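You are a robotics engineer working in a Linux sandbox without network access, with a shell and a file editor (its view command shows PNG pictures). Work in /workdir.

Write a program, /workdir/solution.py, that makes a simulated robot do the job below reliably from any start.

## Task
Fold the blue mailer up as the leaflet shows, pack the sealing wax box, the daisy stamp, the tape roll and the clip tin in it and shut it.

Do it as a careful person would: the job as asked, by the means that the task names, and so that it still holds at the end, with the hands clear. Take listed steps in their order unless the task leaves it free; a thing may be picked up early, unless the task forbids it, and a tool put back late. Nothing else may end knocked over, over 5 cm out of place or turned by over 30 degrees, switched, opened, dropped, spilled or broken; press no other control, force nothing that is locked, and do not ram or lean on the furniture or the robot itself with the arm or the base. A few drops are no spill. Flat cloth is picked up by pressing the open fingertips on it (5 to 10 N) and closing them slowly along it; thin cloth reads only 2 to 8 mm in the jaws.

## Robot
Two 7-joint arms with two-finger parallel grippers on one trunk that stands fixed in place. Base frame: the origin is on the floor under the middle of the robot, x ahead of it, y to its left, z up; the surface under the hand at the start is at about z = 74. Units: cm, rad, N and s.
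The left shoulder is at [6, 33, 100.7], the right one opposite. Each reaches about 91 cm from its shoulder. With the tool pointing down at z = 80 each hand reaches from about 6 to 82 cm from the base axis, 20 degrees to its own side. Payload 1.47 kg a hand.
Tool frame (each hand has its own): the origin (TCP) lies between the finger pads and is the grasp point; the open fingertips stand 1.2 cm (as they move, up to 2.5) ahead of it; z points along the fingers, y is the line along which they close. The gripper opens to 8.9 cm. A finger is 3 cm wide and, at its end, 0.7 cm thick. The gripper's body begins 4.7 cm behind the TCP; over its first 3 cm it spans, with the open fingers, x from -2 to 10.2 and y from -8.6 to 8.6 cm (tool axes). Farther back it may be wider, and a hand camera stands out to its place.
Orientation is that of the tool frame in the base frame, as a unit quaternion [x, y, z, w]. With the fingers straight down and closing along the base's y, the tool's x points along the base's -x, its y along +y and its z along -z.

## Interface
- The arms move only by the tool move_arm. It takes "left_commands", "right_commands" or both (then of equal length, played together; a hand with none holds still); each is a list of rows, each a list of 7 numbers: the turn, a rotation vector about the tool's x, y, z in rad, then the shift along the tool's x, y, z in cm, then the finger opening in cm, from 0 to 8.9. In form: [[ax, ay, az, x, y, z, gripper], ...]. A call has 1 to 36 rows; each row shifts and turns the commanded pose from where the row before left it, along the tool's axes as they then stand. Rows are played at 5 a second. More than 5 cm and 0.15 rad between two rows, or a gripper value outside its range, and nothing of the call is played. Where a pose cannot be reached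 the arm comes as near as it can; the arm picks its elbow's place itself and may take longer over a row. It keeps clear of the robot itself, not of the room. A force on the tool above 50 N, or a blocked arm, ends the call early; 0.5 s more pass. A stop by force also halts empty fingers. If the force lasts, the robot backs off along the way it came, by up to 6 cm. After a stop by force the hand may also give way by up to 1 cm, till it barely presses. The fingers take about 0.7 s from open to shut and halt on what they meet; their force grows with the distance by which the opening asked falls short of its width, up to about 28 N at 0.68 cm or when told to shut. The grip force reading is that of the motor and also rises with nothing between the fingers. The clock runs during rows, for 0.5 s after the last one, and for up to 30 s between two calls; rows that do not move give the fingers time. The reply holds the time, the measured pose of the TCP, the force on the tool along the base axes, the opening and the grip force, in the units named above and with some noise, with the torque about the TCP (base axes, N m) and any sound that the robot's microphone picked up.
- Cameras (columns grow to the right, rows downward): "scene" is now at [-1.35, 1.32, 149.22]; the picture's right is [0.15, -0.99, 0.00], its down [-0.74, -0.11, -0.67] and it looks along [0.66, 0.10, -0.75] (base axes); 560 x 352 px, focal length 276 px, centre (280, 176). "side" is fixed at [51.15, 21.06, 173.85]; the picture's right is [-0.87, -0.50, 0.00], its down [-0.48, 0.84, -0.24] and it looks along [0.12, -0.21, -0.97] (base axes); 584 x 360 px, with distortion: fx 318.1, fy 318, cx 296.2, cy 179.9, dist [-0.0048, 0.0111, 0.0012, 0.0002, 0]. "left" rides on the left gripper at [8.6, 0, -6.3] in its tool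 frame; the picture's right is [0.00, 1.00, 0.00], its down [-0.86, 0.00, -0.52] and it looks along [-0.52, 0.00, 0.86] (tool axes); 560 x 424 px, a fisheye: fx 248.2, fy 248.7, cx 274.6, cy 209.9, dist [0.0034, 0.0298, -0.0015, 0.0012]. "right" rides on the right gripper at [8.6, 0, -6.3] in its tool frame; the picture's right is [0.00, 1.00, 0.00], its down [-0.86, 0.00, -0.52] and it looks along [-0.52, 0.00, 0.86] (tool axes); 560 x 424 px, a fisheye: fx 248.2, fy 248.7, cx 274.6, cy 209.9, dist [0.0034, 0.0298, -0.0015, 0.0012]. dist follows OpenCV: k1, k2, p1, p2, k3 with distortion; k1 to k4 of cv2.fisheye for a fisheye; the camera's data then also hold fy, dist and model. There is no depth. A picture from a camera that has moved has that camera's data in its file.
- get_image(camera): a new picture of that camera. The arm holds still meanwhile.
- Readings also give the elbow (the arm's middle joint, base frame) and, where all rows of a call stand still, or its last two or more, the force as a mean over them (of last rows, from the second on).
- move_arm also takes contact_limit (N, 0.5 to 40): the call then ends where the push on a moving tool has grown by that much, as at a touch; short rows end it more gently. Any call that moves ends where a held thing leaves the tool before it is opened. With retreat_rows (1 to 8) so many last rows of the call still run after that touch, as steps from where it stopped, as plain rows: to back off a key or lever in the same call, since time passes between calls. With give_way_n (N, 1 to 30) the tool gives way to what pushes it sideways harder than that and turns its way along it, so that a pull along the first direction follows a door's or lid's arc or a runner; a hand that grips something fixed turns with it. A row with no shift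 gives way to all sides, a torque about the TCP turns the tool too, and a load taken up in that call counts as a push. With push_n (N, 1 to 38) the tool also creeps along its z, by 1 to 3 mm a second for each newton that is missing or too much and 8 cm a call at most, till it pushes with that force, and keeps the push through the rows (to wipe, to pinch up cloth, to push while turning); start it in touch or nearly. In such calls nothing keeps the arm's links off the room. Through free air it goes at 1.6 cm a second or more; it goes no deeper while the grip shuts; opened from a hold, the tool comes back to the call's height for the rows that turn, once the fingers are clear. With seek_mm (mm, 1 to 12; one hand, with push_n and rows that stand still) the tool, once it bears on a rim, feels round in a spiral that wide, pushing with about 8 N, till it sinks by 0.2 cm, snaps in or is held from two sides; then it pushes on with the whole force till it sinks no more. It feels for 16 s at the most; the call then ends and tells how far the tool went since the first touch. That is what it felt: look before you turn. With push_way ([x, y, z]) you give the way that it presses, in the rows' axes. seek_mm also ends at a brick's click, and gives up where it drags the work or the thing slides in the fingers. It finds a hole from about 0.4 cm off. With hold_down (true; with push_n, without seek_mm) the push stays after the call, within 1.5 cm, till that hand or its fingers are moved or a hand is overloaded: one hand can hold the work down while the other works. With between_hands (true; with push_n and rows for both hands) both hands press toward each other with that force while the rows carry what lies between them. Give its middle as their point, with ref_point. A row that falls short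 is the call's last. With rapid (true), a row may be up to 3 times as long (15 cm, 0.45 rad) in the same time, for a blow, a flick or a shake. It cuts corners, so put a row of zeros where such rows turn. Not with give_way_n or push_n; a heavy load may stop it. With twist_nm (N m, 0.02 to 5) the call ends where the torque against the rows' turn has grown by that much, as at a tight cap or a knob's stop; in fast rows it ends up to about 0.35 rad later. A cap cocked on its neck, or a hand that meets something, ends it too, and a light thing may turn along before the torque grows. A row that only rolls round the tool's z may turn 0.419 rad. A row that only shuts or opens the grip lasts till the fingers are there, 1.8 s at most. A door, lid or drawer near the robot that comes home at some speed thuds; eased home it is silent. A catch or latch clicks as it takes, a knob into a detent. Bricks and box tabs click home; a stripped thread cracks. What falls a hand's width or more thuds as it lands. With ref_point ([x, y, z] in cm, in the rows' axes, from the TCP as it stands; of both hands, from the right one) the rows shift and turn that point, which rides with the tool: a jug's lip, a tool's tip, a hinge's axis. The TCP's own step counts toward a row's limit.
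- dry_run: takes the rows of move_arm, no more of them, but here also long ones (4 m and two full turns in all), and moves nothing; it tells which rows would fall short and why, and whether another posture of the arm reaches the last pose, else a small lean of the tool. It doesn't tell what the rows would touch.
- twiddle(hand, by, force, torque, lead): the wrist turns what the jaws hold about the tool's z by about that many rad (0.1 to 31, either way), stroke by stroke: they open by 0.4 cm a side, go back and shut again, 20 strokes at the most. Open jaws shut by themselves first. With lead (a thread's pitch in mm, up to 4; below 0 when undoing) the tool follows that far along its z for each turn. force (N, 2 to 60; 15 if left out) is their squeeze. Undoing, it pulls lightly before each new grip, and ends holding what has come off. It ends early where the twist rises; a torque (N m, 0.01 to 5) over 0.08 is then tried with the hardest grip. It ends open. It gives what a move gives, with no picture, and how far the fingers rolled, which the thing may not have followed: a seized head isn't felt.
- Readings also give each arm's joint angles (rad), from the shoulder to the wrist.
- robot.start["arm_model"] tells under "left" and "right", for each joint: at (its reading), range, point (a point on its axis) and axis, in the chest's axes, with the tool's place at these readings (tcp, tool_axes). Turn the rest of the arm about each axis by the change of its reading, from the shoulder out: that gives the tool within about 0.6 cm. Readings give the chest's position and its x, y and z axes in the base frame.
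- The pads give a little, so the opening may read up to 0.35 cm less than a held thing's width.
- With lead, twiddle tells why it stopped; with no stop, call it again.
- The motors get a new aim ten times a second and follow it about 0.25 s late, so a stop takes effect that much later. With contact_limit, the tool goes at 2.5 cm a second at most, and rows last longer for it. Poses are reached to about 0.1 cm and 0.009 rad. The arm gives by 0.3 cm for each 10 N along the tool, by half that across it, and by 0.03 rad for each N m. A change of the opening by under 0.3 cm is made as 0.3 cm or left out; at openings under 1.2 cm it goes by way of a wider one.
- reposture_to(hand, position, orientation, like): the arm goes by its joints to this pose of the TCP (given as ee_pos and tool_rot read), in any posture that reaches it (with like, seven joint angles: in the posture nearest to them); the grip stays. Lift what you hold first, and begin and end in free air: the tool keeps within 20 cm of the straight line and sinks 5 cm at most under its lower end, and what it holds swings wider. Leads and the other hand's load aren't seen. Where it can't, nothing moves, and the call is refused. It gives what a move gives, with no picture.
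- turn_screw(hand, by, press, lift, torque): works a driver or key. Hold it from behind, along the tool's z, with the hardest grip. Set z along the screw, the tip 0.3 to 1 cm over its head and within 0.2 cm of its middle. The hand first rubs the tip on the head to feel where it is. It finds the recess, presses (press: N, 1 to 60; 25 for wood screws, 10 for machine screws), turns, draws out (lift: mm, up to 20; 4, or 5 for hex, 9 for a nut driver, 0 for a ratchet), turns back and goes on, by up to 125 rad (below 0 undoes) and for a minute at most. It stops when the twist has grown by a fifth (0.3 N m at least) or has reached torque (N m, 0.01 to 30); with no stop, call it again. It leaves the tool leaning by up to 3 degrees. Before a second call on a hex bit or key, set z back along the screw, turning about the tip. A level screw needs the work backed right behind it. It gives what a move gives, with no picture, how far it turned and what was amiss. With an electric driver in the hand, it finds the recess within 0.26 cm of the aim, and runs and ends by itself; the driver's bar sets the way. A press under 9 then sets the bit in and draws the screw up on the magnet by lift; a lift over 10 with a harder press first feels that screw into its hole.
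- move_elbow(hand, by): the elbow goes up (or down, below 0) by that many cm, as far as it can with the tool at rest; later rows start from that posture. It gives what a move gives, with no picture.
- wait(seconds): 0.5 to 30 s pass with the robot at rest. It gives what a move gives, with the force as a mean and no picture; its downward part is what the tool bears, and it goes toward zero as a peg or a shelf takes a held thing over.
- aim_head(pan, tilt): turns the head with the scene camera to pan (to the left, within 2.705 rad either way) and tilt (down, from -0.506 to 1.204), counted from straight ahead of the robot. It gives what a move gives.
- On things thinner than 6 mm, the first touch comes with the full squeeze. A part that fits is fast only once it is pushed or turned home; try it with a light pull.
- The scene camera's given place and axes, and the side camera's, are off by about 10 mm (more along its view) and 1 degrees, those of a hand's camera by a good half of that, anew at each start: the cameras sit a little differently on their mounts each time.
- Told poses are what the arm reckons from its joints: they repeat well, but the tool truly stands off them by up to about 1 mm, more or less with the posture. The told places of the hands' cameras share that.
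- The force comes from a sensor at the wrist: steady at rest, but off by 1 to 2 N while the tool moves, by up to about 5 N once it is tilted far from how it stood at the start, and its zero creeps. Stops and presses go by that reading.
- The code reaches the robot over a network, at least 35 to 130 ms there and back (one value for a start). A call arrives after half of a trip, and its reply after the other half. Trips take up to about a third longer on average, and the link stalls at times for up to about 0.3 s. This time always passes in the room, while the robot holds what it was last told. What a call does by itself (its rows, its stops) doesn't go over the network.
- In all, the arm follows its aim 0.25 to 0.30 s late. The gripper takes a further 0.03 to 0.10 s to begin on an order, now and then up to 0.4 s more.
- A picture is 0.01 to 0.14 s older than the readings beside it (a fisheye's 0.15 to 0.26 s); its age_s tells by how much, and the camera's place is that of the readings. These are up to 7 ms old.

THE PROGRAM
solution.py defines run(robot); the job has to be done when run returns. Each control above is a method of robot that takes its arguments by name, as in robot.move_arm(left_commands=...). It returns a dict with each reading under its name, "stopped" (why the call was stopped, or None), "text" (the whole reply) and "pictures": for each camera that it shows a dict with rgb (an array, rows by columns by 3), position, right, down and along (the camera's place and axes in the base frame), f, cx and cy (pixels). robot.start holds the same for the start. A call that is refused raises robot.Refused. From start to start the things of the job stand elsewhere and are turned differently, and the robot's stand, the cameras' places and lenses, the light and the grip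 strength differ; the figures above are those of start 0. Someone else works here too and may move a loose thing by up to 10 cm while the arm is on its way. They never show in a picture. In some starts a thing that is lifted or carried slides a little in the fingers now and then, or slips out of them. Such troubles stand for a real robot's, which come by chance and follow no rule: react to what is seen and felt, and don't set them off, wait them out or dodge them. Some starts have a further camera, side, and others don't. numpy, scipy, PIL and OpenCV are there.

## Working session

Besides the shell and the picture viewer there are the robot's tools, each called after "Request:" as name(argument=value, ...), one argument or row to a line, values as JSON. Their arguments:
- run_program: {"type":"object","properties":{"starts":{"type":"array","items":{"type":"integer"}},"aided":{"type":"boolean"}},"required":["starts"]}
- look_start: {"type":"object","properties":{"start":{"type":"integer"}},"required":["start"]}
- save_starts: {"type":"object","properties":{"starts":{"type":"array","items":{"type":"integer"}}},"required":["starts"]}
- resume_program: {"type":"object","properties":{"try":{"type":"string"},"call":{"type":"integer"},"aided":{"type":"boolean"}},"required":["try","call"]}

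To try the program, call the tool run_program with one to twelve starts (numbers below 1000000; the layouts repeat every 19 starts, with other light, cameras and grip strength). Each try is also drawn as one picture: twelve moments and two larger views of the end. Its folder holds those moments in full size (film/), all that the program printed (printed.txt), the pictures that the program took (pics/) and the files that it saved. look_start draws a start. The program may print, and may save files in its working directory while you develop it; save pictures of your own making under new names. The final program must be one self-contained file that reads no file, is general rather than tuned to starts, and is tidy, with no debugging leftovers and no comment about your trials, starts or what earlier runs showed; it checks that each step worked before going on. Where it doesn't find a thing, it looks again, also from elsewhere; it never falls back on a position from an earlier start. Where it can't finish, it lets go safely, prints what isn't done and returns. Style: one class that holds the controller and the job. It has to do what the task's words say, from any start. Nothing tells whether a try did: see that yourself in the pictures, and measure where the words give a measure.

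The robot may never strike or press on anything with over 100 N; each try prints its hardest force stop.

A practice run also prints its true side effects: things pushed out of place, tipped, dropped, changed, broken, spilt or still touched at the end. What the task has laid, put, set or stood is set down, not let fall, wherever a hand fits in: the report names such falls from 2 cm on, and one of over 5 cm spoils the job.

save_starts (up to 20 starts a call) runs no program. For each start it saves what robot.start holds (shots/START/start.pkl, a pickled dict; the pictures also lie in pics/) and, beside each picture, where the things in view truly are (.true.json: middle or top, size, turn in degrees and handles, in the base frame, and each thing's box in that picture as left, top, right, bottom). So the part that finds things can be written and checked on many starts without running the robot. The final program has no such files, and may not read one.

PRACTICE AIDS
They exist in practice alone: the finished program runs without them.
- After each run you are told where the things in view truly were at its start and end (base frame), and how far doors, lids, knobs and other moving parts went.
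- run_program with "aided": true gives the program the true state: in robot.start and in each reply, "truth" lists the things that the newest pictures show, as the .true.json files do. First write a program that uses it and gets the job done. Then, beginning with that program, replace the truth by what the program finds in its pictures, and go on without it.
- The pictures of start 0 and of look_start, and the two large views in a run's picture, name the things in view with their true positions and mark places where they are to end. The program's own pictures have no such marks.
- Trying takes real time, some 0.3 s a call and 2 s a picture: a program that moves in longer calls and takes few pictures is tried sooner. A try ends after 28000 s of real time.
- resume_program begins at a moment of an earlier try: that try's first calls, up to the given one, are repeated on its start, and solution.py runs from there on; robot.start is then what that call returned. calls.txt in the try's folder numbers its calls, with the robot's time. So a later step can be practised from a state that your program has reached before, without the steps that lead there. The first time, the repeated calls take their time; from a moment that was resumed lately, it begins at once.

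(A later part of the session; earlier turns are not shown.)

```bash
cd /workdir && mkdir -p bak14 && cp *.py bak14/ && sed -n 1,480p solution.py
```

```text
"""Folds the blue mailer, packs the four gifts into it and shuts it.

Places on the mailer are given in its own frame (u, v, z), in cm: the origin is the middle of its
floor on the table, u runs toward the lid and v to the left. Angles are in degrees. A tool attitude
is a triple: the lean from straight down toward x and toward y, and the heading of the tool's x.
A waypoint is (TCP position, attitude, finger opening).
"""
import re
from contextlib import suppress

import cv2
import numpy as np
from scipy.optimize import least_squares
from scipy.spatial import cKDTree
from scipy.spatial.transform import Rotation

LEFT, RIGHT = 'left', 'right'
HAND, SIDE = {1: LEFT, -1: RIGHT}, {LEFT: 1, RIGHT: -1}
DOWN, AHEAD = (0, 0, -1), (1, 0, 0)
FLIP = np.diag([1.0, -1.0, -1.0])
# Joint angles at which each arm points its tool down over the table, with the elbow up.
EASY = {LEFT: (-0.08, -0.4, 0, 2.25, 0, 1.29, -0.08), RIGHT: (0.57, -0.05, 0, 1.92, 0, 1.28, 0.05)}
WAX, STAMP, TAPE, TIN = 'sealing wax box', 'daisy stamp', 'tape roll', 'clip tin'
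# The gifts' length, width and height, and their places (u, v) in the mailer.
GIFTS = {WAX: (8.0, 3.2, 2.0, (0.4, -4.5)), STAMP: (4.0, 3.0, 2.2, (-2.1, -0.35)),
         TAPE: (4.1, 4.1, 2.0, (-2.1, 4.15)), TIN: (4.3, 4.3, 2.0, (2.55, 2.2))}
# How far below a gift's top the fingertips take it, and the size of a cell in the maps in which gifts are sought.
GRASP, GRAIN = 1.15, 0.125
# The blank's colour under neutral light, by which the cameras' tints are taken out.
BLUE = np.array([58, 82, 108])
# Spheres (x, y, z in the tool frame, radius) that cover a shut gripper and its camera.
GRIPPER = np.array([(0, 0, 1.2, 1.6), (0, 0, -2, 2), (0, 2.5, -6.5, 3), (0, -2.5, -6.5, 3), (9, 0, -8, 2),
                    (-4.5, 0, -11, 2.5), (0, 0, -13, 5.3)])


def sin(a):
    return np.sin(np.radians(a))


def cos(a):
    return np.cos(np.radians(a))


def turn(axis, angle):
    return Rotation.from_euler(axis, angle, degrees=True).as_matrix()


def unit(v):
    return np.asarray(v, float) / np.linalg.norm(v)


def fingertip(gap):
    """How far the fingertips stand ahead of the TCP at this opening."""
    return np.sqrt(5.5 ** 2 - (gap / 2 - 0.9) ** 2) - 3.0


def lean(azimuth, tilt, heading=None):
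    """The attitude that points `tilt` off straight down, toward `azimuth`."""
    return np.array([tilt * cos(azimuth), tilt * sin(azimuth), azimuth if heading is None else heading])


def tool_axes(attitude):
    x, y, heading = attitude
    return Rotation.from_rotvec(np.radians([y, -x, 0])).as_matrix() @ turn('z', heading) @ FLIP


def attitude_of(axes, near=0):
    """The inverse of tool_axes, with the heading taken within half a turn of `near`."""
    z = axes[:, 2]
    attitude = lean(np.degrees(np.arctan2(z[1], z[0])), np.degrees(np.arccos(np.clip(-z[2], -1, 1))), 0)
    x = (tool_axes(attitude) @ FLIP).T @ axes[:, 0]
    attitude[2] = (np.degrees(np.arctan2(x[1], x[0])) - near + 180) % 360 - 180 + near
    return attitude


def shifted(waypoint, shift):
    return waypoint[0] + shift, *waypoint[1:]


def raised(waypoint, height):
    return shifted(waypoint, (0, 0, height))


def rectangle(u0, u1, v0, v1):
    return [(u0, v0), (u1, v0), (u1, v1), (u0, v1)]


def cut_out():
    """The panels of the blank: (parent, point on the crease, way out from it, outline when flat)."""
    def mirrored(half):
        return half + [(u, -v) for u, v in half[::-1]]

    ear = [(5.8, 8.85), (11.07, 8.85), (10.92, 11.4), (9.4, 14), (5.8, 14)]
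    wing = [(11.5, 8.24), (11.75, 9.25), (12.45, 10.4), (13.45, 11.4), (14.8, 12.3), (16.25, 13.1), (20.1, 13.1), (21.9, 8.24)]
    tuck = [(22.28, 7.85), (25.3, 7.85), (26.4, 7.5), (27.1, 6.75), (27.4, 5.6)]
    panels = {'floor': (None, (0, 0), (1, 0), rectangle(-5.6, 5.6, -9.08, 9.08)),
              'front': ('floor', (-5.6, 0), (-1, 0), mirrored([(-5.6, 8.85), (-11.24, 8.85), (-11.24, 1), (-10.4, 0.6)])),
              'back': ('floor', (5.6, 0), (1, 0), rectangle(5.6, 11.3, -8.85, 8.85)),
              'lid': ('back', (11.3, 0), (1, 0), rectangle(11.3, 22.28, -8.24, 8.24)),
              'tuck': ('lid', (22.28, 0), (1, 0), mirrored(tuck))}
    for s, side in HAND.items():
        for name, parent, crease, outline in (
                ('front ear', 'front', 8.85, [(-u, v) for u, v in ear]),
                ('back ear', 'back', 8.85, ear),
                ('wall', 'floor', 9.08, rectangle(-5.55, 5.55, 9.08, 14.79)),
                ('wall top', side + ' wall', 14.79, rectangle(-5.4, 5.4, 14.79, 15.27)),
                ('inner wall', side + ' wall top', 15.27, [(-5.3, 15.27), (5.3, 15.27), (5.1, 20.65), (-5.1, 20.65)]),
                ('lid wing', 'lid', 8.24, wing)):
            panels[f'{side} {name}'] = (parent, (0, s * crease), (0, s), [(u, s * v) for u, v in outline])
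    return panels


def ring(outline):
    """Points at most 1 cm apart round an outline."""
    corners = np.array(outline, float)
    return np.concatenate([np.linspace(a, b, int(np.linalg.norm(b - a)) + 1, endpoint=False)
                           for a, b in zip(corners, np.roll(corners, -1, axis=0))])


def gift_shape(name, inset=0):
    """Points round a gift's top, about its middle."""
    half, side = np.array(GIFTS[name][:2]) / 2 - inset
    if half == side:
        return half * np.array([(cos(a), sin(a)) for a in range(0, 360, 15)])
    return ring(rectangle(-half, half, -side, side))


def laid(shape, middle, heading):
    return middle[:2] + shape @ np.array([[cos(heading), sin(heading)], [-sin(heading), cos(heading)]])


PANELS = cut_out()
RIMS = {name: ring(panel[3]) for name, panel in PANELS.items()}
RIM_SIZES = [len(rim) for rim in RIMS.values()]
RIM_NEXT = np.concatenate([np.roll(part, -1) for part in np.split(np.arange(sum(RIM_SIZES)), np.cumsum(RIM_SIZES)[:-1])])


def fold(angles):
    """Where each panel lies at these crease angles, as a 4 x 4 transform of the flat blank."""
    frames = {}
    for name, (parent, point, way, _) in PANELS.items():
        own = np.eye(4)
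        own[:3, :3] = Rotation.from_rotvec(np.radians(angles.get(name, 0)) * np.array([way[1], -way[0], 0])).as_matrix()
        own[:3, 3] = (*point, 0) - own[:3, :3] @ (*point, 0) + (0, 0, 0 if parent else 0.09)
        frames[name] = frames[parent] @ own if parent else own
    return frames


def on_panel(angles, name, u, v):
    """A point on the outside of a panel, and the way that a push there folds it."""
    frame = fold(angles)[name]
    return (frame @ (u, v, -0.09, 1))[:3], frame[:3, 2]


class Unfinished(Exception):
    """A step could not be done."""


class MailerJob:
    def __init__(self, robot):
        self.robot = robot
        self.reading = robot.start
        self.arms = robot.start['arm_model']
        self.chest = np.array(robot.start['chest position'])
        self.pose = {hand: self.measured_pose(hand, 0) for hand in (LEFT, RIGHT)}
        self.gap = {hand: min(8.9, robot.start[hand + '_finger_gap']) for hand in (LEFT, RIGHT)}
        self.random = np.random.default_rng(0)
        self.table = 74.0
        self.left_bound = 55.0
        self.edge = self.tray = self.lane = None
        self.angles, self.locked = {}, set()
        self.camera_error = {camera: np.zeros(6) for camera in ('scene', LEFT, RIGHT)}
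        self.gains = {camera: np.ones(3, np.float32) for camera in self.camera_error}
        self.clicks = 0
        self.resting, self.working = set(), RIGHT
        self.set_frame((0, 0), 0)

    # ---- Moving the arms

    def call(self, name, **arguments):
        reply = getattr(self.robot, name)(**arguments)
        if 'left_ee_pos' in reply:
            self.reading = reply
            self.clicks += 'click' in reply['text']
        return reply

    def measured_pose(self, hand, near):
        axes = Rotation.from_quat(self.reading[hand + '_tool_rot']).as_matrix()
        return np.array(self.reading[hand + '_ee_pos'], float), attitude_of(axes, near)

    @staticmethod
    def subdivide(paths, step, swing):
        """Cuts paths that are played together into rows of at most `step` cm and `swing` rad."""
        rows = [[path[0]] for path in paths]
        for i in range(1, max(map(len, paths))):
            legs = [(row[-1], path[min(i, len(path) - 1)]) for row, path in zip(rows, paths)]
            size = max(max(np.linalg.norm(b[0] - a[0]) / step, np.radians(np.linalg.norm(b[1] - a[1])) / swing)
                       for a, b in legs)
            count = max(1, int(np.ceil(size - 1e-6)))
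            for row, (a, b) in zip(rows, legs):
                row += [(a[0] + (b[0] - a[0]) * t, a[1] + (b[1] - a[1]) * t, b[2]) for t in np.arange(1, count + 1) / count]
        return rows

    @staticmethod
    def rows(points):
        """The move_arm rows that lead through these waypoints."""
        rows = []
        for (p, a, _), (q, b, gap) in zip(points, points[1:]):
            back = tool_axes(a).T
            rows.append([float(x) for x in (*Rotation.from_matrix(back @ tool_axes(b)).as_rotvec(), *back @ (q - p), gap)])
        return rows

    def move_both(self, paths, step=4.0, swing=0.14, wary=False, **options):
        """Takes each hand in `paths` through its waypoints; returns the last reply.

        After a stop by force the rest is tried once more, `wary` and slowly."""
        self.resting -= set(paths)
        dense = dict(zip(paths, self.subdivide([[self.here(hand), *path] for hand, path in paths.items()], step, swing)))
        reply = self.call('move_arm', **{hand + '_commands': self.rows(points[:37]) for hand, points in dense.items()}, **options)
        short, stop = 'short' in reply['text'], reply['stopped']
        jolted = bool(stop) and 'left the tool' not in stop
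        row = re.search(r'stopped in row (\d+)', reply['text'])
        done = int(row[1]) if row else 36
        remaining = {hand: [self.here(hand)] for hand in self.pose if stop and hand not in self.resting}
        for hand, points in dense.items():
            place, attitude, self.gap[hand] = points[:done + 1][-1]
            self.pose[hand], remaining[hand] = (place, attitude), points[max(0, done + (not stop) - 3 * jolted):]
        for hand, (place, attitude) in self.pose.items():
            got = self.measured_pose(hand, attitude[2])
            miss = np.linalg.norm(got[0] - place)
            astray = miss > 0.45 or np.linalg.norm(got[1] - attitude) > 2.5
            if stop or (hand in paths and (short or (astray and np.linalg.norm(reply[hand + '_wrist_force']) < 3))):
                self.pose[hand] = got
                if short and not stop and miss > 2:
                    raise Unfinished(f'the {hand} arm fell short')
        if jolted and 'contact_limit' in options:
            return reply
        if jolted and wary:
            raise Unfinished('an arm was stopped twice')
        if jolted:
            return self.move_both(remaining, min(step, 0.3), 0.04, True, **options)
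        return self.move_both(remaining, step, swing, wary, **options) if all(remaining.values()) else reply

    def move(self, hand, path, **options):
        self.working = hand
        return self.move_both({hand: path}, **options)

    def here(self, hand, shift=(0, 0, 0), gap=None):
        place, attitude = self.pose[hand]
        return place + shift, attitude, self.gap[hand] if gap is None else gap

    def chain(self, hand, joints):
        """TCP, tool axes, joint points and joint axes for each row of joint angles."""
        arm = self.arms[hand]
        axes, shift = np.tile(np.eye(3), (len(joints), 1, 1)), np.tile(self.chest, (len(joints), 1))
        points, shafts = [], []
        for i in range(7):
            points.append(axes @ arm['point'][i] + shift)
            shafts.append(axes @ unit(arm['axis'][i]))
            own = Rotation.from_rotvec(shafts[i] * (joints[:, i:i + 1] - arm['at'][i])).as_matrix()
            axes, shift = own @ axes, np.einsum('nij,nj->ni', own, shift - points[i]) + points[i]
        return axes @ arm['tcp'] + shift, axes @ np.transpose(arm['tool_axes']), np.stack(points, 1), np.stack(shafts, 1)

    def follow(self, hand, joints, waypoint, rounds):
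        """Brings each row of joint angles to a waypoint by least joint motion, as the arm does."""
        low, high = np.transpose(self.arms[hand]['range'])
        goal = tool_axes(waypoint[1])
        for _ in range(rounds):
            tcp, axes, points, shafts = self.chain(hand, joints)
            miss = np.c_[(waypoint[0] - tcp) / 30, Rotation.from_matrix(goal @ axes.transpose(0, 2, 1)).as_rotvec()]
            slope = np.concatenate([np.cross(shafts, tcp[:, None] - points) / 30, shafts], 2)
            room = np.minimum(joints - low, high - joints)
            eased = slope * np.clip(room / 0.4, 0.05, 1)[..., None]
            change = (eased @ np.linalg.solve(slope.transpose(0, 2, 1) @ eased + 2e-3 * np.eye(6), miss[..., None]))[..., 0]
            joints = np.clip(joints + change / np.maximum(1, np.abs(change).max(1, keepdims=True) / 0.3), low, high)
        ease = np.linalg.svd(slope, compute_uv=False)[:, -1]
        return joints, 30 * np.linalg.norm(miss, axis=1), room.min(1), ease, points

    def clearance(self, tcp, axes, gap):
        """How far the gripper stays from the mailer at each of these poses."""
        spheres = np.r_[GRIPPER, [(0, s * (gap / 2 + 3), -4, 1.8) for s in HAND]]
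        balls = tcp[..., None, :] + spheres[:, :3] @ np.swapaxes(axes, -1, -2)
        return (cKDTree(self.card_points()).query(balls)[0] - spheres[:, 3]).min(-1)

    def swing_cost(self, hand, start, end):
        """How near a joint-space move comes to the mailer and the table, and how far it bows out."""
        t = np.linspace(0, 1, 12)[:, None, None]
        tcp, axes, _, _ = self.chain(hand, (start + (end - start) * t).reshape(-1, 7))
        tcp, axes = tcp.reshape(12, -1, 3), axes.reshape(12, -1, 3, 3)
        lowest = (tcp[..., 2:] + axes[..., 2, :] @ GRIPPER[:, :3].T - GRIPPER[:, 3]).min(-1)
        clear = np.minimum(self.clearance(tcp, axes, self.gap[hand]), lowest - self.table - 2)
        bow = np.linalg.norm(tcp - tcp[0] - (tcp[-1] - tcp[0]) * t, axis=2)
        cost = 0.6 * np.maximum(0, 3 - clear) + 2 * np.maximum(0, 1 - clear) + 0.3 * np.maximum(0, bow - 14) + 0.02 * bow
        return cost.max(0) + 0.1 * np.linalg.norm(end - start, axis=1)

    def postures(self, hand, path):
        """Joint angles for the first waypoint, best first for playing the whole path and leaving again, and their cost."""
        seeds = EASY[hand] + self.random.normal(size=(200, 7)) * (0.7, 0.5, 0.7, 0.3, 0.9, 0.3, 0.9)
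        seeds[::3, 5] -= 2.1
        first = joints = self.follow(hand, seeds, path[0], 40)[0]
        side, cost = SIDE[hand], np.zeros((7, len(seeds)))
        other = self.chain(HAND[-side], np.array([self.reading[HAND[-side] + '_joint angles']]))[2][0]
        upper, fore = cKDTree(np.linspace(other[1], other[3], 8)), cKDTree(np.r_[np.linspace(other[3], other[4], 8), other[6:]])
        for waypoint in self.subdivide([path], 2.5, 0.09)[0]:
            joints, miss, room, ease, points = self.follow(hand, joints, waypoint, 3)
            elbow = points[:, 3]
            own = np.r_[np.linspace(elbow, points[:, 4], 4), [points[:, 6]]]
            cost = np.maximum(cost, [3 * (miss - 0.1), 3 * (0.5 - room), 12 * (0.17 - ease),
                                     0.3 * (points[..., 1].max(1) + 7 - self.left_bound),
                                     0.1 * (14 - side * elbow[:, 1]), 0.1 * (self.table + 24 - elbow[:, 2]),
                                     0.6 * np.maximum(21.5 - upper.query(own)[0], 17 - fore.query(own)[0]).max(0)])
        now, rests = (np.tile(q, (len(seeds), 1)) for q in (self.reading[hand + '_joint angles'], self.rest_pose(hand)[1]))
        cost = np.r_[cost, [self.swing_cost(hand, now, first), self.swing_cost(hand, joints, rests)]]
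        order = np.argsort(cost.sum(0))
        return first[order][:40:5], cost.sum(0).min()

    def shoulder(self, hand):
        return self.chest + self.arms[hand]['point'][1]

    def stretch(self, hand):
        """How near the mailer lies to the end of an arm's reach, from 0 to 1."""
        return np.interp(np.linalg.norm((self.origin - self.shoulder(hand))[:2]), (74, 78), (0, 1))

    def reposture(self, hand, waypoint, postures):
        """Takes the arm to a waypoint in the first of these postures that it can reach, or else to a place a little nearer."""
        place, attitude = waypoint[:2]
        orientation = [float(x) for x in Rotation.from_matrix(tool_axes(attitude)).as_quat()]
        self.resting.discard(hand)
        for position in (place, place + 2.5 * unit(self.shoulder(hand) - place)):
            for joints in postures:
                with suppress(self.robot.Refused):
                    self.call('reposture_to', hand=hand, position=[float(x) for x in position], orientation=orientation,
                              like=[float(x) for x in joints])
                    self.pose[hand] = self.measured_pose(hand, attitude[2])
                    return
        raise Unfinished(f'the {hand} arm found no way to its next place')

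    def ready(self, hand, path):
        """Takes the hand to the start of a path, in a posture from which the arm can play all of it."""
        self.reposture(hand, path[0], self.postures(hand, path)[0])

    def rest_pose(self, hand):
        """The waypoint and joint angles at which a hand waits beside the mailer, with its camera on it."""
        y = min(self.origin[1] + 20 * SIDE[hand], 22 + 22 * SIDE[hand])
        waypoint = np.array([52, y, self.table + 33]), np.array([0, 0, 45 * SIDE[hand]]), self.gap[hand]
        return waypoint, self.follow(hand, np.array([EASY[hand]]), waypoint, 30)[0][0]

    def rest(self, *hands):
        for hand in hands:
            waypoint, joints = self.rest_pose(hand)
            self.reposture(hand, waypoint, [joints] * 4)
            self.resting.add(hand)

    # ---- The mailer's frame

    def set_frame(self, middle, heading):
        self.origin = np.array([middle[0], middle[1], self.table])
        self.heading = heading
        self.frame = turn('z', heading)

    def card_points(self):
        """Points about 1 cm apart on all panels, in the base frame."""
        points = []
        for name, frame in fold(self.angles).items():
            outline = np.array(PANELS[name][3])
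            u, v = np.meshgrid(*(np.linspace(a, b, int(b - a) + 2) for a, b in zip(outline.min(0), outline.max(0))))
            points.append(np.c_[u.ravel(), v.ravel()] @ frame[:3, :2].T + frame[:3, 3])
        return np.concatenate(points) @ self.frame.T + self.origin

    def at(self, place, attitude, gap=0.0, spot=(0, 0, 0)):
        """The waypoint that puts a spot of the fingertips (tool axes, from their middle) at a place on the mailer."""
        attitude = self.frame @ attitude + (0, 0, self.heading)
        tip = np.add(spot, (0, 0, fingertip(gap)))
        return self.origin + self.frame @ place - tool_axes(attitude) @ tip, attitude, gap

    def touch(self, place, attitude, way=DOWN):
        """The waypoint that puts the corner of the shut fingertips that is foremost along `way` at a place."""
        x, y, _ = tool_axes(attitude).T @ unit(way)
        return self.at(place, attitude, 0.0, (1.5 * np.tanh(8 * x), 0.45 * np.tanh(4 * y), 0))

    # ---- Seeing

    def project(self, view, points):
        """Pixel positions of points in the base frame, and the pixels per cm there."""
        error = self.camera_error[view['camera']]
        axes = np.transpose([view['right'], view['down'], view['along']]) @ Rotation.from_rotvec(error[3:] / 50).as_matrix()
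        local = (points - view['position']) @ axes - error[:3]
        off, depth = np.linalg.norm(local[..., :2], axis=-1) + 1e-9, local[..., 2]
        if view.get('model') == 'fisheye':
            angle, depth = np.minimum(np.arctan2(off, depth), 1.5), np.hypot(off, depth)
            radius = angle * np.polyval([*view['dist'][::-1], 1], angle ** 2)
        else:
            depth = np.maximum(depth, 5)
            radius = off / depth
        focal = view['f'], view.get('fy', view['f'])
        return local[..., :2] * (radius / off)[..., None] * focal + (view['cx'], view['cy']), view['f'] / depth

    def robot_balls(self, hand):
        """Spheres (middles, radii) that cover an arm and its gripper as they stand."""
        joints = self.chain(hand, np.array([self.reading[hand + '_joint angles']]))[2][0]
        (tcp, attitude), gap = self.measured_pose(hand, 0), self.reading[hand + '_finger_gap']
        own = [(0, s * (gap / 2 + 0.5), z, 1.9) for s in HAND for z in (1.2, -0.5, -2)]
        own += [(0, s * (gap / 2 + 2.5), -4, 2.4) for s in HAND] + [(0, 0, -z, 5.3) for z in range(13, 30, 4)]
        own = np.r_[own, GRIPPER[2:6]]
        arm = np.concatenate([np.linspace(joints[i], joints[j], 8) for i, j in ((1, 3), (3, 4), (4, 6))])
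        return np.r_[tcp + own[:, :3] @ tool_axes(attitude).T, arm], np.r_[own[:, 3], [7.5] * len(arm)]

    def view(self, camera):
        """A new picture, with where it is blue and where the robot does not hide the table."""
        view = dict(self.call('get_image', camera=camera)['pictures'][camera], camera=camera)
        rgb = view['colour'] = cv2.GaussianBlur(view['rgb'] * self.gains[camera], (0, 0), 0.7)
        view['blueness'] = rgb[..., 2] - rgb[..., 0]
        view['blue'] = view['blueness'] > 0.1 * (rgb[..., 2] + rgb[..., 0]) + 2
        hidden = np.zeros(rgb.shape[:2], np.uint8)
        for hand in (LEFT, RIGHT):
            middles, radii = self.robot_balls(hand)
            ahead = (middles - view['position']) @ view['along'] > radii
            for (column, row), scale, radius in zip(*self.project(view, middles[ahead]), radii[ahead]):
                cv2.circle(hidden, (int(column), int(row)), int(1.1 * scale * radius), 1, -1)
        rows, columns = np.indices(hidden.shape)
        view['open'] = (hidden == 0) & (np.hypot(columns - view['cx'], rows - view['cy']) < 1.08 * view['f'])
        return view

    def rims(self):
        """The points round each panel in the base frame, and the panels' normals there."""
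        frames = fold(self.angles)
        points = np.concatenate([rim @ frames[name][:3, :2].T + frames[name][:3, 3] for name, rim in RIMS.items()])
        normals = np.repeat([frames[name][:3, 2] for name in RIMS], RIM_SIZES, axis=0)
        return points @ self.frame.T + self.origin, normals @ self.frame.T

    @staticmethod
    def silhouette(view, pixels):
        mask = np.zeros(view['blue'].shape, np.uint8)
        for rim in np.split(np.rint(16 * pixels).astype(np.int32), np.cumsum(RIM_SIZES)[:-1]):
            cv2.fillPoly(mask, [rim], 1, cv2.LINE_8, 4)
        return mask

    def mismatch(self, views, points):
        """The area of the supposed mailer that is not blue, less the area that is, in cm² a picture."""
        total = 0
        for view in views:
            pixels, scale = self.project(view, points)
            shown = (self.silhouette(view, pixels) > 0) & view['open']
            total += (np.count_nonzero(shown) - 2 * np.count_nonzero(shown & view['blue'])) / np.mean(scale) ** 2
        return total / len(views)

    def edges(self, view, reach):
        """Pairs points of the supposed outline with the blue's edge, up to `reach` cm across it."""
        def sample(image, places):
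            places = places.astype(np.float32)
            return cv2.remap(image.astype(np.float32), places[..., 0], places[..., 1], cv2.INTER_LINEAR)

        points, normals = self.rims()
        pixels, scale = self.project(view, points)
        along = pixels[RIM_NEXT] - pixels
        across = along[:, ::-1] * (1, -1) / (np.linalg.norm(along, axis=1, keepdims=True) + 1e-9)
        middles = pixels + along / 2
        inside = sample(self.silhouette(view, pixels), middles[:, None] + across[:, None] * [[-2], [2]])
        across *= np.sign(inside[:, :1] - inside[:, 1:])
        face = np.sign(np.sum((self.project(view, points + normals)[0] - pixels) * across, axis=1))
        width = max(3, reach * np.mean(scale))
        steps = np.arange(-width - 2, width + 2.1, 0.5)
        lines = middles[:, None] + across[:, None] * steps[:, None]
        outer = (inside.min(1) < 0.05) & (inside.max(1) > 0.5) & (sample(view['open'], lines).min(1) > 0.5)
        blueness, blue = sample(view['blueness'], lines), sample(view['blue'], lines)
        drop = blueness[:, 3:-5] - blueness[:, 5:-3]
        drop = np.maximum(drop, 0) * (blue[:, :-8] > 0.5) * (blue[:, 8:] < 0.5)
        steps = steps[4:-4]
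        best = np.argmax(drop * np.exp(-(steps / width) ** 2), axis=1)
        peak = np.maximum(drop - 0.5 * drop[np.arange(len(best)), best][:, None], 0) * (abs(steps - steps[best][:, None]) < 1.6)
        found = np.flatnonzero(outer & (peak.sum(1) > 2))
        offset = peak[found] @ steps / peak[found].sum(1)
        return found, face[found], across[found], np.sum(middles * across, axis=1)[found] + offset, np.count_nonzero(outer)

    def fit(self, views, creases=(), cameras=(), reaches=(1.5, 1.0, 0.6, 0.4)):
        """Fits the mailer's place, the given creases and the given cameras' mounts to the blue's edges.

        Returns the share of the visible outline that lies on such an edge."""
        def apply(values):
            self.set_frame(values[:2], 5 * values[2])
```

```bash
cd /workdir && sed -n 481,930p solution.py
```

```text
            self.angles.update(zip(creases, 10 * values[3:]))
            self.camera_error.update(zip(cameras, values[3 + len(creases):].reshape(-1, 6)))

        def misses(values):
            apply(values)
            (points, normals), parts = self.rims(), []
            for view, (found, face, across, wanted, _) in zip(views, pairs):
                places = (points[found] + points[RIM_NEXT[found]]) / 2 + 0.09 * face[:, None] * normals[found]
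                parts.append(np.sum(self.project(view, places)[0] * across, axis=1) - wanted)
            return np.concatenate(parts)

        values = np.r_[self.origin[:2], self.heading / 5, [self.angles.get(name, 0) / 10 for name in creases],
                       np.ravel([self.camera_error[camera] for camera in cameras])]
        prior = np.r_[values[:3 + len(creases)], np.zeros(6 * len(cameras))]
        pull = np.diag(np.r_[[0.05] * 3, [1.0] * len(creases), [2.0] * 6 * len(cameras)])
        for reach in np.repeat(reaches, 2):
            pairs = [self.edges(view, reach) for view in views]
            miss = misses(values)
            slope = np.transpose([(misses(values + 0.01 * step) - miss) / 0.01 for step in np.eye(len(values))])
            change = np.zeros(len(values))
            for _ in range(6):
                weighted = slope.T / (1 + ((miss + slope @ change) / (2 * reach)) ** 2)
                change = -np.linalg.solve(weighted @ slope + pull, weighted @ miss + pull @ (values - prior))
            values = values + change
            apply(values)
        return np.count_nonzero(abs(misses(values)) < 1.5) / max(1, sum(pair[-1] for pair in pairs))

    def look(self, *cameras):
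        """Pictures from these cameras, or from the head and the hands that are at rest."""
        self.call('wait', seconds=0.5)
        return [self.view(camera) for camera in cameras or ('scene', *sorted(self.resting))]

    def search(self, views, middle, turns):
        """Tries places round `middle` and headings on a grid that narrows, and keeps the best."""
        def cost(place):
            self.set_frame(place[:2], place[2])
            return self.mismatch(views, local @ self.frame.T + self.origin)

        local = (self.rims()[0] - self.origin) @ self.frame
        shifts = np.arange(-12, 13, 3)
        best = min(((middle[0] + x, middle[1] + y, a) for x in shifts for y in shifts for a in turns), key=cost)
        for size in (1.5, 1.5, 0.7, 0.7):
            best = min((best + size * (np.array(step) - 1) * (1, 1, 3) for step in np.ndindex(3, 3, 3)), key=cost)
        cost(best)

    def scan(self, views, crease):
        """Tries a crease through its whole range and keeps the angle that suits the pictures best."""
        def cost(angle):
            self.angles[crease] = angle
            return self.mismatch(views, self.rims()[0]) + 0.04 * abs(angle - believed)

        believed = self.angles[crease]
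        cost(min([believed, *range(-30, 101, 10)], key=cost))

    def locate(self, *worked):
        """Looks where the mailer lies and how its loose creases stand; those just `worked` may stand anyhow."""
        angles, origin, heading = self.angles, self.origin, self.heading
        loose = [crease for crease in angles if crease not in self.locked]
        for attempt in range(3):
            self.angles = dict(angles)
            self.set_frame(origin, heading)
            if attempt == 2:
                for hand in sorted(self.resting):
                    self.move(hand, [self.here(hand, (-4, 0, 5))])
                    self.resting.add(hand)
            views = self.look()
            if attempt:
                self.search(views, origin, heading + np.arange(-30, 31, 10))
            for crease in worked:
                self.scan(views, crease)
            if self.fit(views, loose) > (0.7, 0.6, 0.5)[attempt]:
                return
        raise Unfinished('the mailer is not to be seen as it should be')

    def find_blank(self):
        """Looks round for the flat blank with the head camera."""
        grid = np.stack(np.meshgrid(np.arange(30, 100), np.arange(-60, 70), [self.table]), -1)[:, :, 0]
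        for pan in (0.2, 0.6, -0.4):
            self.call('aim_head', pan=pan, tilt=0.88)
            views = self.look()
            pixels = self.project(views[0], grid)[0].astype(np.float32)
            blue = cv2.GaussianBlur(cv2.remap(views[0]['blue'].astype(np.float32), pixels, None, cv2.INTER_LINEAR), (0, 0), 8)
            self.search(views, grid.reshape(-1, 3)[blue.argmax()], range(-180, 180, 15))
            if self.fit(views) > 0.5:
                return
        raise Unfinished('the blue mailer was not found')

    def balance(self, views):
        """Sets each camera's colour gains so that the flat blank in these views shows its own blue."""
        shown = {camera: [] for camera in self.gains}
        for view in views:
            blank = cv2.erode(self.silhouette(view, self.project(view, self.rims()[0])[0]), np.ones((7, 7))) > 0
            shown[view['camera']].extend(view['rgb'][blank & view['blue'] & view['open']])
        for camera, pixels in shown.items():
            if len(pixels) > 200:
                gains = BLUE / np.median(pixels, axis=0)
                self.gains[camera][:] = gains / gains[1]

    def calibrate(self):
        """Fits the cameras' mounts and tints to views of the flat blank with the hands turned different ways."""
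        for _ in range(3):
            views = []
            for left, right in ((-25, 170), (150, -110)):
                for hand, heading in ((LEFT, left), (RIGHT, right)):
                    self.ready(hand, [(self.rest_pose(hand)[0][0], lean(0, 0, heading), 0)])
                views += self.look(LEFT, RIGHT)
            self.rest(LEFT, RIGHT)
            views += self.look()
            self.search(views[-3:], self.origin, self.heading + np.arange(-30, 31, 10))
            if self.fit(views, cameras=list(self.camera_error), reaches=(4, 3, 2, 1, 0.6, 0.4)) > 0.85:
                self.balance(views)
                return
            self.camera_error = {camera: np.zeros(6) for camera in self.camera_error}
        raise Unfinished('the cameras do not agree on where the mailer lies')

    def gift_marks(self, view, name, middle, half):
        """A map of the level plane round `middle`: its places, their brightness, and where the gift's colour shows."""
        def around(image):
            band = (abs(GRAIN * np.hypot(*(np.indices((25, 25)) - 12)) - 1.3) < 0.15).astype(np.float32)
            return cv2.filter2D(image.astype(np.float32), -1, band / band.sum())

        x, y = (np.arange(-size, size, GRAIN) for size in half)
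        places = middle + np.stack(np.meshgrid(x, y, [0.0]), -1)[:, :, 0]
        pixels = self.project(view, places)[0].astype(np.float32)
        rgb = cv2.remap(view['colour'], pixels, None, cv2.INTER_LINEAR) + 4
        light, red, blue = np.log(rgb.sum(2)), np.log(rgb[..., 0] / rgb[..., 1]), np.log(rgb[..., 2] / rgb[..., 1])
        purple = red + 0.8 * blue
        if name == STAMP:
            wood = around((abs(purple + 0.07) < 0.17) & (blue < -0.2) & (red > 0.05) & (light > around(light) - 0.2))
            ink = (light < around(light) - 0.15) & (purple > around(purple) + 0.04)
            marks = ink & (cv2.dilate(wood, np.ones((13, 13))) > 0.8)
        else:
            vivid = (rgb[..., 0] - rgb[..., 1] > 22) | (red > 0.6)
            crimson = cv2.medianBlur(np.uint8(vivid & (purple > 0.22) & (blue < -0.1)), 3) > 0
            marks = {WAX: crimson, TAPE: vivid & (purple > 0.15) & (blue > -0.1),
                     TIN: (purple < -0.18) & (red < 0.08) & (blue < -0.05)}[name]
        return places, light, marks & (light > 3.9)

    def fit_gift(self, view, name, peak):
        """Fits a gift near `peak`: the wax box and the tape roll by their colour, the stamp's top and the tin's label
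        by their brightness. Returns how well it fits, the middle of its top and the heading of its length."""
        def cells(points):
            return (points - places[0, 0, :2]) / GRAIN

        def overlap(pose):
            top, eye = laid(shape, pose, pose[2]), view['position']
            foot = top + (eye[:2] - top) * height / (eye[2] - peak[2] + height)
            shown = np.zeros(blob.shape, np.uint8)
            cv2.fillConvexPoly(shown, cv2.convexHull(np.rint(16 * cells(np.r_[top, foot])).astype(np.int32)), 1, cv2.LINE_8, 4)
            return np.count_nonzero(shown & blob) / np.count_nonzero(shown | blob)

        def contrast(pose):
            rim = laid(shape, pose, pose[2])
            along = np.roll(rim, -1, axis=0) - rim
            out = 0.2 * along[:, ::-1] * (1, -1) / np.linalg.norm(along, axis=1, keepdims=True)
            lines = cells(np.stack([rim + along / 2 - out, rim + along / 2 + out])).astype(np.float32)
            inner, outer = cv2.remap(light, lines, None, cv2.INTER_LINEAR)
            return np.mean(np.tanh((6 if name == STAMP else 3) * (inner - outer)))

        length, width, height = GIFTS[name][:3]
        places, light, marks = self.gift_marks(view, name, peak, (11, 11))
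        near = marks & (np.linalg.norm(places - peak, axis=2) < (1.5 if name == STAMP else 3))
        if not near.any():
            return 0, peak, 0
        joined = cv2.connectedComponents(cv2.dilate(marks.astype(np.uint8), np.ones((3, 3))))[1]
        marks = near if name == STAMP else marks & np.isin(joined, joined[near])
        blob = cv2.fillConvexPoly(np.zeros(marks.shape, np.uint8), cv2.convexHull(cv2.findNonZero(marks.astype(np.uint8))), 1)
        centre, shape = places[blob > 0].mean(0)[:2], gift_shape(name, 0.33 * (name == TIN))
        if length == width:
            poses = [np.r_[centre + 0.3 * (np.array(step) - 10), 0] for step in np.ndindex(21, 21)]
        else:
            poses = [np.r_[centre, a] for a in range(0, 180, 6)]
        score = contrast if name in (STAMP, TIN) else overlap
        best = max(poses, key=score)
        for size in (0.8, 0.8, 0.4, 0.4, 0.2, 0.1) if name == WAX else (0.1, 0.1):
            best = max((best + size * (np.array(step) - 1) * (1, 1, 15) for step in np.ndindex(3, 3, 3)), key=score)
        return score(best), np.r_[best[:2], peak[2]], best[2]

    def spot_gift(self, view, name, middle, half, least=0.5):
        """The middle of a gift's top and the heading of its length, sought on the level plane round `middle`; or None."""
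        places, _, marks = self.gift_marks(view, name, middle, half)
        density = cv2.GaussianBlur(marks.astype(np.float32), (0, 0), (0.8 if name == STAMP else 1.6) / GRAIN)
        fits = []
        while density.max() > 0.07 and len(fits) < 4:
            peak = places.reshape(-1, 3)[density.argmax()]
            fits.append(self.fit_gift(view, name, peak))
            density[np.linalg.norm(places - peak, axis=2) < 4] = 0
        score, *found = max(fits, key=lambda fit: fit[0], default=[0])
        return found if score > least else None

    def seek_gifts(self, names, needed):
        """Looks for these gifts beside the mailer with the right hand, until it has seen those that are `needed`."""
        found, nearest = {}, self.origin[1] - (23 if self.angles else 0)
        for x, y in ((60, 0), (56, 10), (64, -12), (60, -26)):
            y = min(self.tray + y, nearest)
            self.ready(RIGHT, [(np.array([x, y, self.table + 26]), lean(0, 0, 180), self.gap[RIGHT])])
            view, = self.look(RIGHT)
            for name in set(names) - set(found):
                seen = self.spot_gift(view, name, np.array([66, y, self.table + 0.4 + GIFTS[name][2]]), (22, 26))
                found.update({name: seen} if seen else {})
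            if set(needed) <= set(found):
                return found
        raise Unfinished('the ' + ' and the '.join(sorted(set(needed) - set(found))) + ' could not be found')

    # ---- Folding

    def feel_table(self):
        """Finds the table's height by touching the blank, and its front edge by running a finger against it."""
        above = self.at((0, 0, 7), lean(0, 0, 0))
        self.move(LEFT, [above])
        if not self.move(LEFT, [self.here(LEFT, (0, 0, -12))], step=0.34, contact_limit=4)['stopped']:
            raise Unfinished('the table was not felt')
        self.table = self.reading['left_ee_pos'][2] - fingertip(0) - 0.18
        self.set_frame(self.origin, self.heading)
        self.move(LEFT, [above])
        self.rest(LEFT)
        start = np.array([self.origin[0] - 20, self.origin[1] - 28, self.table - 1.5 + fingertip(0)])
        path = [(start + shift, lean(0, 0, 90), 0) for shift in ((0, 0, 15), (0, 0, 0), (17, 0, 0))]
        self.ready(RIGHT, path + path[:1])
        self.move(RIGHT, path[1:2], step=2.5)
        if not self.move(RIGHT, path[2:], step=0.5, contact_limit=4)['stopped']:
            raise Unfinished("the table's edge was not felt")
        self.edge = self.reading['right_ee_pos'][0] + 1.1
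        self.move(RIGHT, [self.here(RIGHT, (-2, 0, 0)), self.here(RIGHT, (-2, 0, 18))])

    def drag(self, fingers, x, y, heading):
        """Plans the paths on which pressed fingers take the mailer to a new place; they slip, so they go further."""
        start = np.array([*self.origin[:2], self.heading])
        way = ((x, y, heading) - start) * 1.22
        count, stages = int(max(np.linalg.norm(way[:2]) / 0.8, abs(way[2]) / 3)) + 3, []
        for t in np.arange(count + 1) / count:
            self.set_frame((start + way * t)[:2], start[2] + way[2] * t)
            stages.append(fingers())
        return {hand: [stage[hand] for stage in stages] for hand in (LEFT, RIGHT)}

    def slide(self, x, y, heading):
        """Drags the blank over the table with a fingertip on each of its side wings."""
        def fingers(z=-0.3):
            leans = {1: lean(-60, 12, -90), -1: lean(70, 35, 90)}
            return {HAND[s]: self.touch((0, 14 * s, z), self.frame.T @ a - (0, 0, self.heading)) for s, a in leans.items()}

        paths = self.drag(fingers, x, y, heading)
        above = {hand: [raised(path[0], 14), raised(path[0], 1.1)] for hand, path in paths.items()}
        onward = {hand: path + [raised(path[-1], 1.8), raised(path[-1], 12)] for hand, path in paths.items()}
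        for hand in paths:
            self.ready(hand, above[hand] + onward[hand])
        self.move_both(above)
        self.move_both({hand: path[:1] for hand, path in paths.items()}, step=0.4)
        self.move_both(onward)
        self.rest(LEFT, RIGHT)

    def frontal(self, tilt):
        """An attitude `tilt` toward the lid that keeps the right wrist away from the left shoulder."""
        azimuth = np.interp(self.origin[1], (20, 31), (22, 38))
        return lean(azimuth, np.degrees(np.arctan2(sin(tilt), cos(tilt) * cos(azimuth))))

    def crease_back(self):
        """Pins the back wall down and tips the floor up against it, which leaves the back crease half set."""
        def pin(u, z):
            return self.touch((u, 3, z), lean(180, 20, 0))

        def hook(u, z, v=-6):
            return self.touch((u, v, z), self.frontal(32), AHEAD)

        def lift(a):
            return self.touch((5.6 - 15 * cos(a), -6, 15 * sin(a)), self.frontal(np.interp(a, (0, 90), (32, 52))), (1, 0, 0.3))

        unpin = [pin(9.7, 2), pin(9.7, 10), pin(4.2, 18)]
        arc = [lift(a) for a in (*np.linspace(-5, 95, 15), *[95] * 8, *np.linspace(95, 20, 8))]
        arc += [hook(-16, 3), hook(-16, 14, -13.5)]
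        self.ready(LEFT, [pin(9.2, 9), *unpin])
        self.ready(RIGHT, [hook(-15, 8), hook(-14, -1.8), *arc])
        self.move_both({LEFT: [pin(9.2, 0.8)], RIGHT: [hook(-14, -1.8)]})
        self.move_both({LEFT: [pin(9.2, -0.5)] * 2, RIGHT: [hook(-9.8, -1.8)] * 2}, step=1.5)
        self.move(RIGHT, arc)
        self.move(LEFT, unpin)
        self.rest(LEFT, RIGHT)

    def behind(self, angle, radius=None, v=None):
        """The right fingertips against the outside of the back wall or lid, which stand at `angle`."""
        if radius is None:
            knots = (28, 45, 62, 77, 88, 98, 115, 135, 165)
            radius = np.interp(angle, knots, (12, 11.5, 10.5, 8.7, 7, 5.5, 5.1, 5, 5))
            v = np.interp(angle, knots, (-10.4, -10.4, -10.2, -9.2, -7.6, -6.6, -5.8, -5.5, -5.8))
        azimuth = np.interp(angle, (45, 85), (85, 105)) - self.heading
        attitude = lean(azimuth, np.interp(angle, (28, 45, 90, 135, 160), (66, 70, 70, 50, 28)), azimuth - 90)
        return self.touch((5.6 + radius * cos(angle), v, radius * sin(angle)), attitude, (-sin(angle), 0, cos(angle)))

    def fold_back(self, raised=38):
        """Presses the raised floor down, which lifts the lid, then pushes the back wall over from behind."""
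        def pin(a, off):
            place = (5.6 - 7.1 * cos(a) + off * sin(a), -5, 7.1 * sin(a) + off * cos(a))
            return self.touch(place, lean(0, 52 - a, -90), (-sin(a), 0, -cos(a)))

        down = [pin(a, 0.3) for a in np.linspace(raised, 3, 9)] + [pin(0, 0), shifted(pin(0, -0.4), (-0.3, 0, 0))]
        beside, away = self.behind(28, 12, -19), self.behind(50, 8, -20)
        over = [self.behind(a) for a in np.linspace(28, 169, 29)]
        back = [self.behind(a, 5, v) for a, v in zip(np.linspace(155, 70, 8), np.linspace(-5.6, -7, 8))] + [away]
        self.ready(LEFT, [pin(raised, 12), pin(raised, 2), *down, pin(0, 12)])
        self.ready(RIGHT, [shifted(beside, (-8, -6, 16)), beside, *over, *back, shifted(away, (-8, -6, 14))])
        self.move_both({LEFT: [pin(raised, 2)], RIGHT: [shifted(beside, (0, 0, 6))]})
        self.move(LEFT, down)
        self.move(RIGHT, [beside, over[0]], step=2.5)
        self.move(RIGHT, over[1:])
        self.call('wait', seconds=5)
        self.move(RIGHT, back)
        self.move_both({LEFT: [pin(0, 1.5), pin(0, 12)], RIGHT: [shifted(away, (0, 0, 2)), shifted(away, (-8, -6, 14))]})
        self.angles.update({'back': 89, 'lid': -10, 'left back ear': -27, 'right back ear': -27})
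        self.rest(LEFT, RIGHT)

    def pin(self, u, z, tilt=0):
        """The left fingertips over the floor, pointing `tilt` toward the back wall."""
        return self.touch((u, 4.5 + 0.3 * max(u, 0), z), lean(-90, 20, 90) + (tilt, 0, 0))

    def pin_floor(self, u=0, tilt=0):
        """The left hand, which is on or just above the floor, takes a fresh stand and presses it on to the table."""
        lift = self.here(LEFT, (0, 0, max(0, self.pin(u, 0.7)[0][2] - self.pose[LEFT][0][2])))
        self.move(LEFT, [lift, self.pin(u, 0.8, tilt), self.pin(u, 0.1, tilt)] + [self.pin(u - 0.5, -0.8, tilt)] * 2, step=0.6)

    def drag_to_edge(self):
        """Drags the box by the pinning finger and one on the right side wall, so that this overhangs the table more."""
        def fingers():
            return {LEFT: self.pin(0, -0.4), RIGHT: self.touch((2, -13.5, -0.6), lean(30, 25, 20))}

        origin, heading = self.origin, self.heading
        paths = self.drag(fingers, self.edge + 2.9, origin[1], min(heading, -6.5))
        self.set_frame(origin, heading)
        above, leave = ([raised(paths[RIGHT][i], z) for z in heights] for i, heights in ((0, (14, 1.4)), (-1, (2, 14))))
        self.ready(RIGHT, above + paths[RIGHT] + leave)
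        self.move(RIGHT, above)
        self.move_both(paths, step=0.4)
        self.move_both({LEFT: [raised(paths[LEFT][-1], 1.4)], RIGHT: leave})
        self.rest(RIGHT)
        self.locate()
        self.pin_floor()
        self.locate()

    def before(self, angle):
        """The right fingertips against the outside of the front wall, which stands at `angle`."""
        attitude = self.frontal(np.interp(angle, (120, 160), (33, 19)))
        return self.touch((-5.6 - 4.4 * cos(angle), -4.5, 4.4 * sin(angle)), attitude, AHEAD)

    def fold_front(self):
        """Hooks the front wall where it overhangs the table and folds it over."""
        def free(u, v, z):
            return self.touch((u, v, z), self.frontal(33), AHEAD)

        under = [free(-15, -7.5, 8), free(-14, -6, -1.8), free(-9.9, -6, -1.8)]
        over = [self.before(a) for a in (*np.linspace(-20, 125, 16), *np.linspace(130, 168, 10))]
        back = [self.before(a) for a in np.linspace(150, 70, 7)] + [free(-11, -5.5, 5), free(-11, -9.5, 12)]
        self.ready(RIGHT, under + over + back)
        self.move(RIGHT, under + over)
        self.call('wait', seconds=5)
        self.move(RIGHT, back)
        self.angles.update({'front': 87, 'left front ear': -35, 'right front ear': -35})
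        self.rest(RIGHT)

    def fold_ear(self, s, wall):
        """Folds the ear of the front or back wall on side s (1 left, -1 right) into the box.

        The finger comes at a back ear from behind, less so where the arm would have to stretch for it."""
        hand, name, t = HAND[s], f'{HAND[s]} {wall} ear', 1 if wall == 'back' else -1
        slant = 110 - 10 * self.stretch(hand)

        def push(angle, off=0, up=0, out=0):
            u = np.interp(angle, (90, 150), (7.8, 6.9)) * t
            place, way = on_panel({wall: 86.5 + 2.5 * s, name: angle}, name, u, (12.24 + out) * s)
            attitude = lean(s * np.interp(angle, (0, 50), (-slant, -85)), 49, 10 * s) if t > 0 else lean(-62 * s, 26, 0)
            return self.touch(place - off * way + (0, 0, up), attitude, way)

        near = [push(-38, 2, 10, 5), push(-38, 2, 4, 2)] if t > 0 else [push(-38, 2, 12)]
        over = [push(-38, 1.5)] + [push(a) for a in np.linspace(-35, 158, 17)]
        back = [push(a) for a in np.linspace(150, 70, 6)] + [push(65, 1, 3, 3), push(65, 1, 16, 3)]
        self.ready(hand, near + over + back)
        self.move(hand, near + over)
        self.call('wait', seconds=3)
        self.move(hand, back)
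        self.angles[name] = 88
        self.rest(hand)

    def square_walls(self):
        """Nudges the back wall (by way of the lid) and the front wall upright, which lowers their ears."""
        def lid(u, z, v=-4.5):
            return self.touch((u, v, z), lean(75 - 7 * self.stretch(RIGHT), 50, 0), (-1, 0, 0))

        free = self.touch((-11, -9.5, 12), self.frontal(33), AHEAD)
        for near, push in (([lid(16, 27, -6), lid(16, 17.5)], [lid(11, 18.5), lid(5.4, 18.5)]),
                           ([free, self.before(58), self.before(75)], [self.before(85), self.before(92)])):
            self.ready(RIGHT, near + push + near[::-1])
            self.move(RIGHT, near)
            self.move(RIGHT, push, step=np.linalg.norm(push[1][0] - push[0][0]) / 5)
            self.move(RIGHT, near[::-1])
            self.rest(RIGHT)
        self.angles['lid'] = 0

    def overhang(self, s):
        """How far the side wall s sticks out over the table's edge where it is hooked."""
        return self.edge - (self.origin + self.frame @ (-5.55, 13 * s, 0))[0]

    def jaw(self, s, u, out, z, gap, roll=0, tilt=25, finger=1):
        """The tip of the outer (1) or inner (-1) finger `out` cm outside the crease of the side wall s."""
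        attitude = attitude_of(turn('y', -tilt) @ turn('x', -s * roll) @ FLIP)
        return self.at((u, s * (9.08 + out), z), attitude, gap, (0, -finger * s * gap / 2, 0))

    def palm(self, s, z, gap):
        """The fingers astride the side wall s, leaning so far that the palm reaches its top."""
        return self.jaw(s, 2.6, gap / 2 - 0.24, z, gap, tilt=45)

    def rolling(self, s):
        """The path on which the inner finger curls the inner wall over while the outer one backs the wall."""
        return [self.jaw(s, -1.4, -1.6, 9, 4.5, 40, finger=-1), self.jaw(s, -0.2, 0.45, 5.3, 4.5, 40),
                self.jaw(s, -0.2, 0.45, 5, 4.5, 18), self.jaw(s, -0.2, 0.4, 4.2, 4), self.jaw(s, -0.2, 0.35, 3, 2.9),
                self.jaw(s, -0.2, 0.35, 2.2, 2.7)]

    def ready_for_side(self, s, start):
        self.ready(HAND[s], start + self.rolling(s) + [self.palm(s, 1.4, 0.6), *self.leave_side(s)])

    def raise_right_side(self):
        """Hooks the right side wall where it overhangs the table and stands it up."""
        def hook(a, u=-4.4, radius=4.0):
            attitude = attitude_of(turn('y', -35) @ turn('x', np.interp(a, (10, 75), (0, 48))) @ FLIP)
            return self.at((u, -9.08 - radius * cos(a) - 0.5 * sin(max(a, 0)), radius * sin(a)), attitude, 0, (1.5, 0, 0))

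        under = [self.at((-7.5, -17, 9), lean(0, 35), 0, (1.5, 0, 0)), hook(10, -7.5, 6), hook(-28, -7, 4.6)]
        up = [hook(a, np.interp(a, (70, 86), (-4.4, -3.8))) for a in np.linspace(-20, 86, 14)]
        behind = [self.jaw(-1, -3, 0.6, 6, 0, 48, 32), self.jaw(-1, -1.8, 0.5, 9.3, 0, 44)]
        self.ready_for_side(-1, under + up + behind)
        self.move(RIGHT, under)
        if self.move(RIGHT, [hook(-28, -4.4, 4.6)], step=0.7, contact_limit=6)['stopped']:
            raise Unfinished('the finger did not get under the side wall')
        self.move(RIGHT, up)
        self.move(RIGHT, behind, step=1.0)

    def raise_left_side(self):
        """The right hand tips the box by its wall; the left finger gets under the far wing and stands it up."""
        def finger(out, z):
            return self.jaw(1, -1.4, out, z, 0, 40)

        def tipped(angle):
            place, attitude, gap = hold
            edge, roll = self.origin + self.frame @ (0, -9.2, 0), self.frame @ turn('x', angle) @ self.frame.T
            return edge + roll @ (place - edge), attitude_of(roll @ tool_axes(attitude)), gap

        hold = self.here(RIGHT)
        up = [finger(r * cos(a), r * sin(a)) for a, r in zip(np.linspace(24, 91, 12), np.linspace(10.3, 9.3, 12))]
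        self.ready_for_side(1, [finger(13.5, 9), finger(13.5, 1.4), finger(9.9, 1.4)] + up)
        self.move_both({LEFT: [finger(13.5, 1.4)], RIGHT: [tipped(10)]}, step=2, swing=0.04)
        self.move(LEFT, [finger(9.9, 1.4)], step=1.0)
        self.move_both({LEFT: [finger(9.7, 3.2), up[0]], RIGHT: [tipped(9), tipped(0)]}, step=1.0, swing=0.04)
        self.move(LEFT, up)
```

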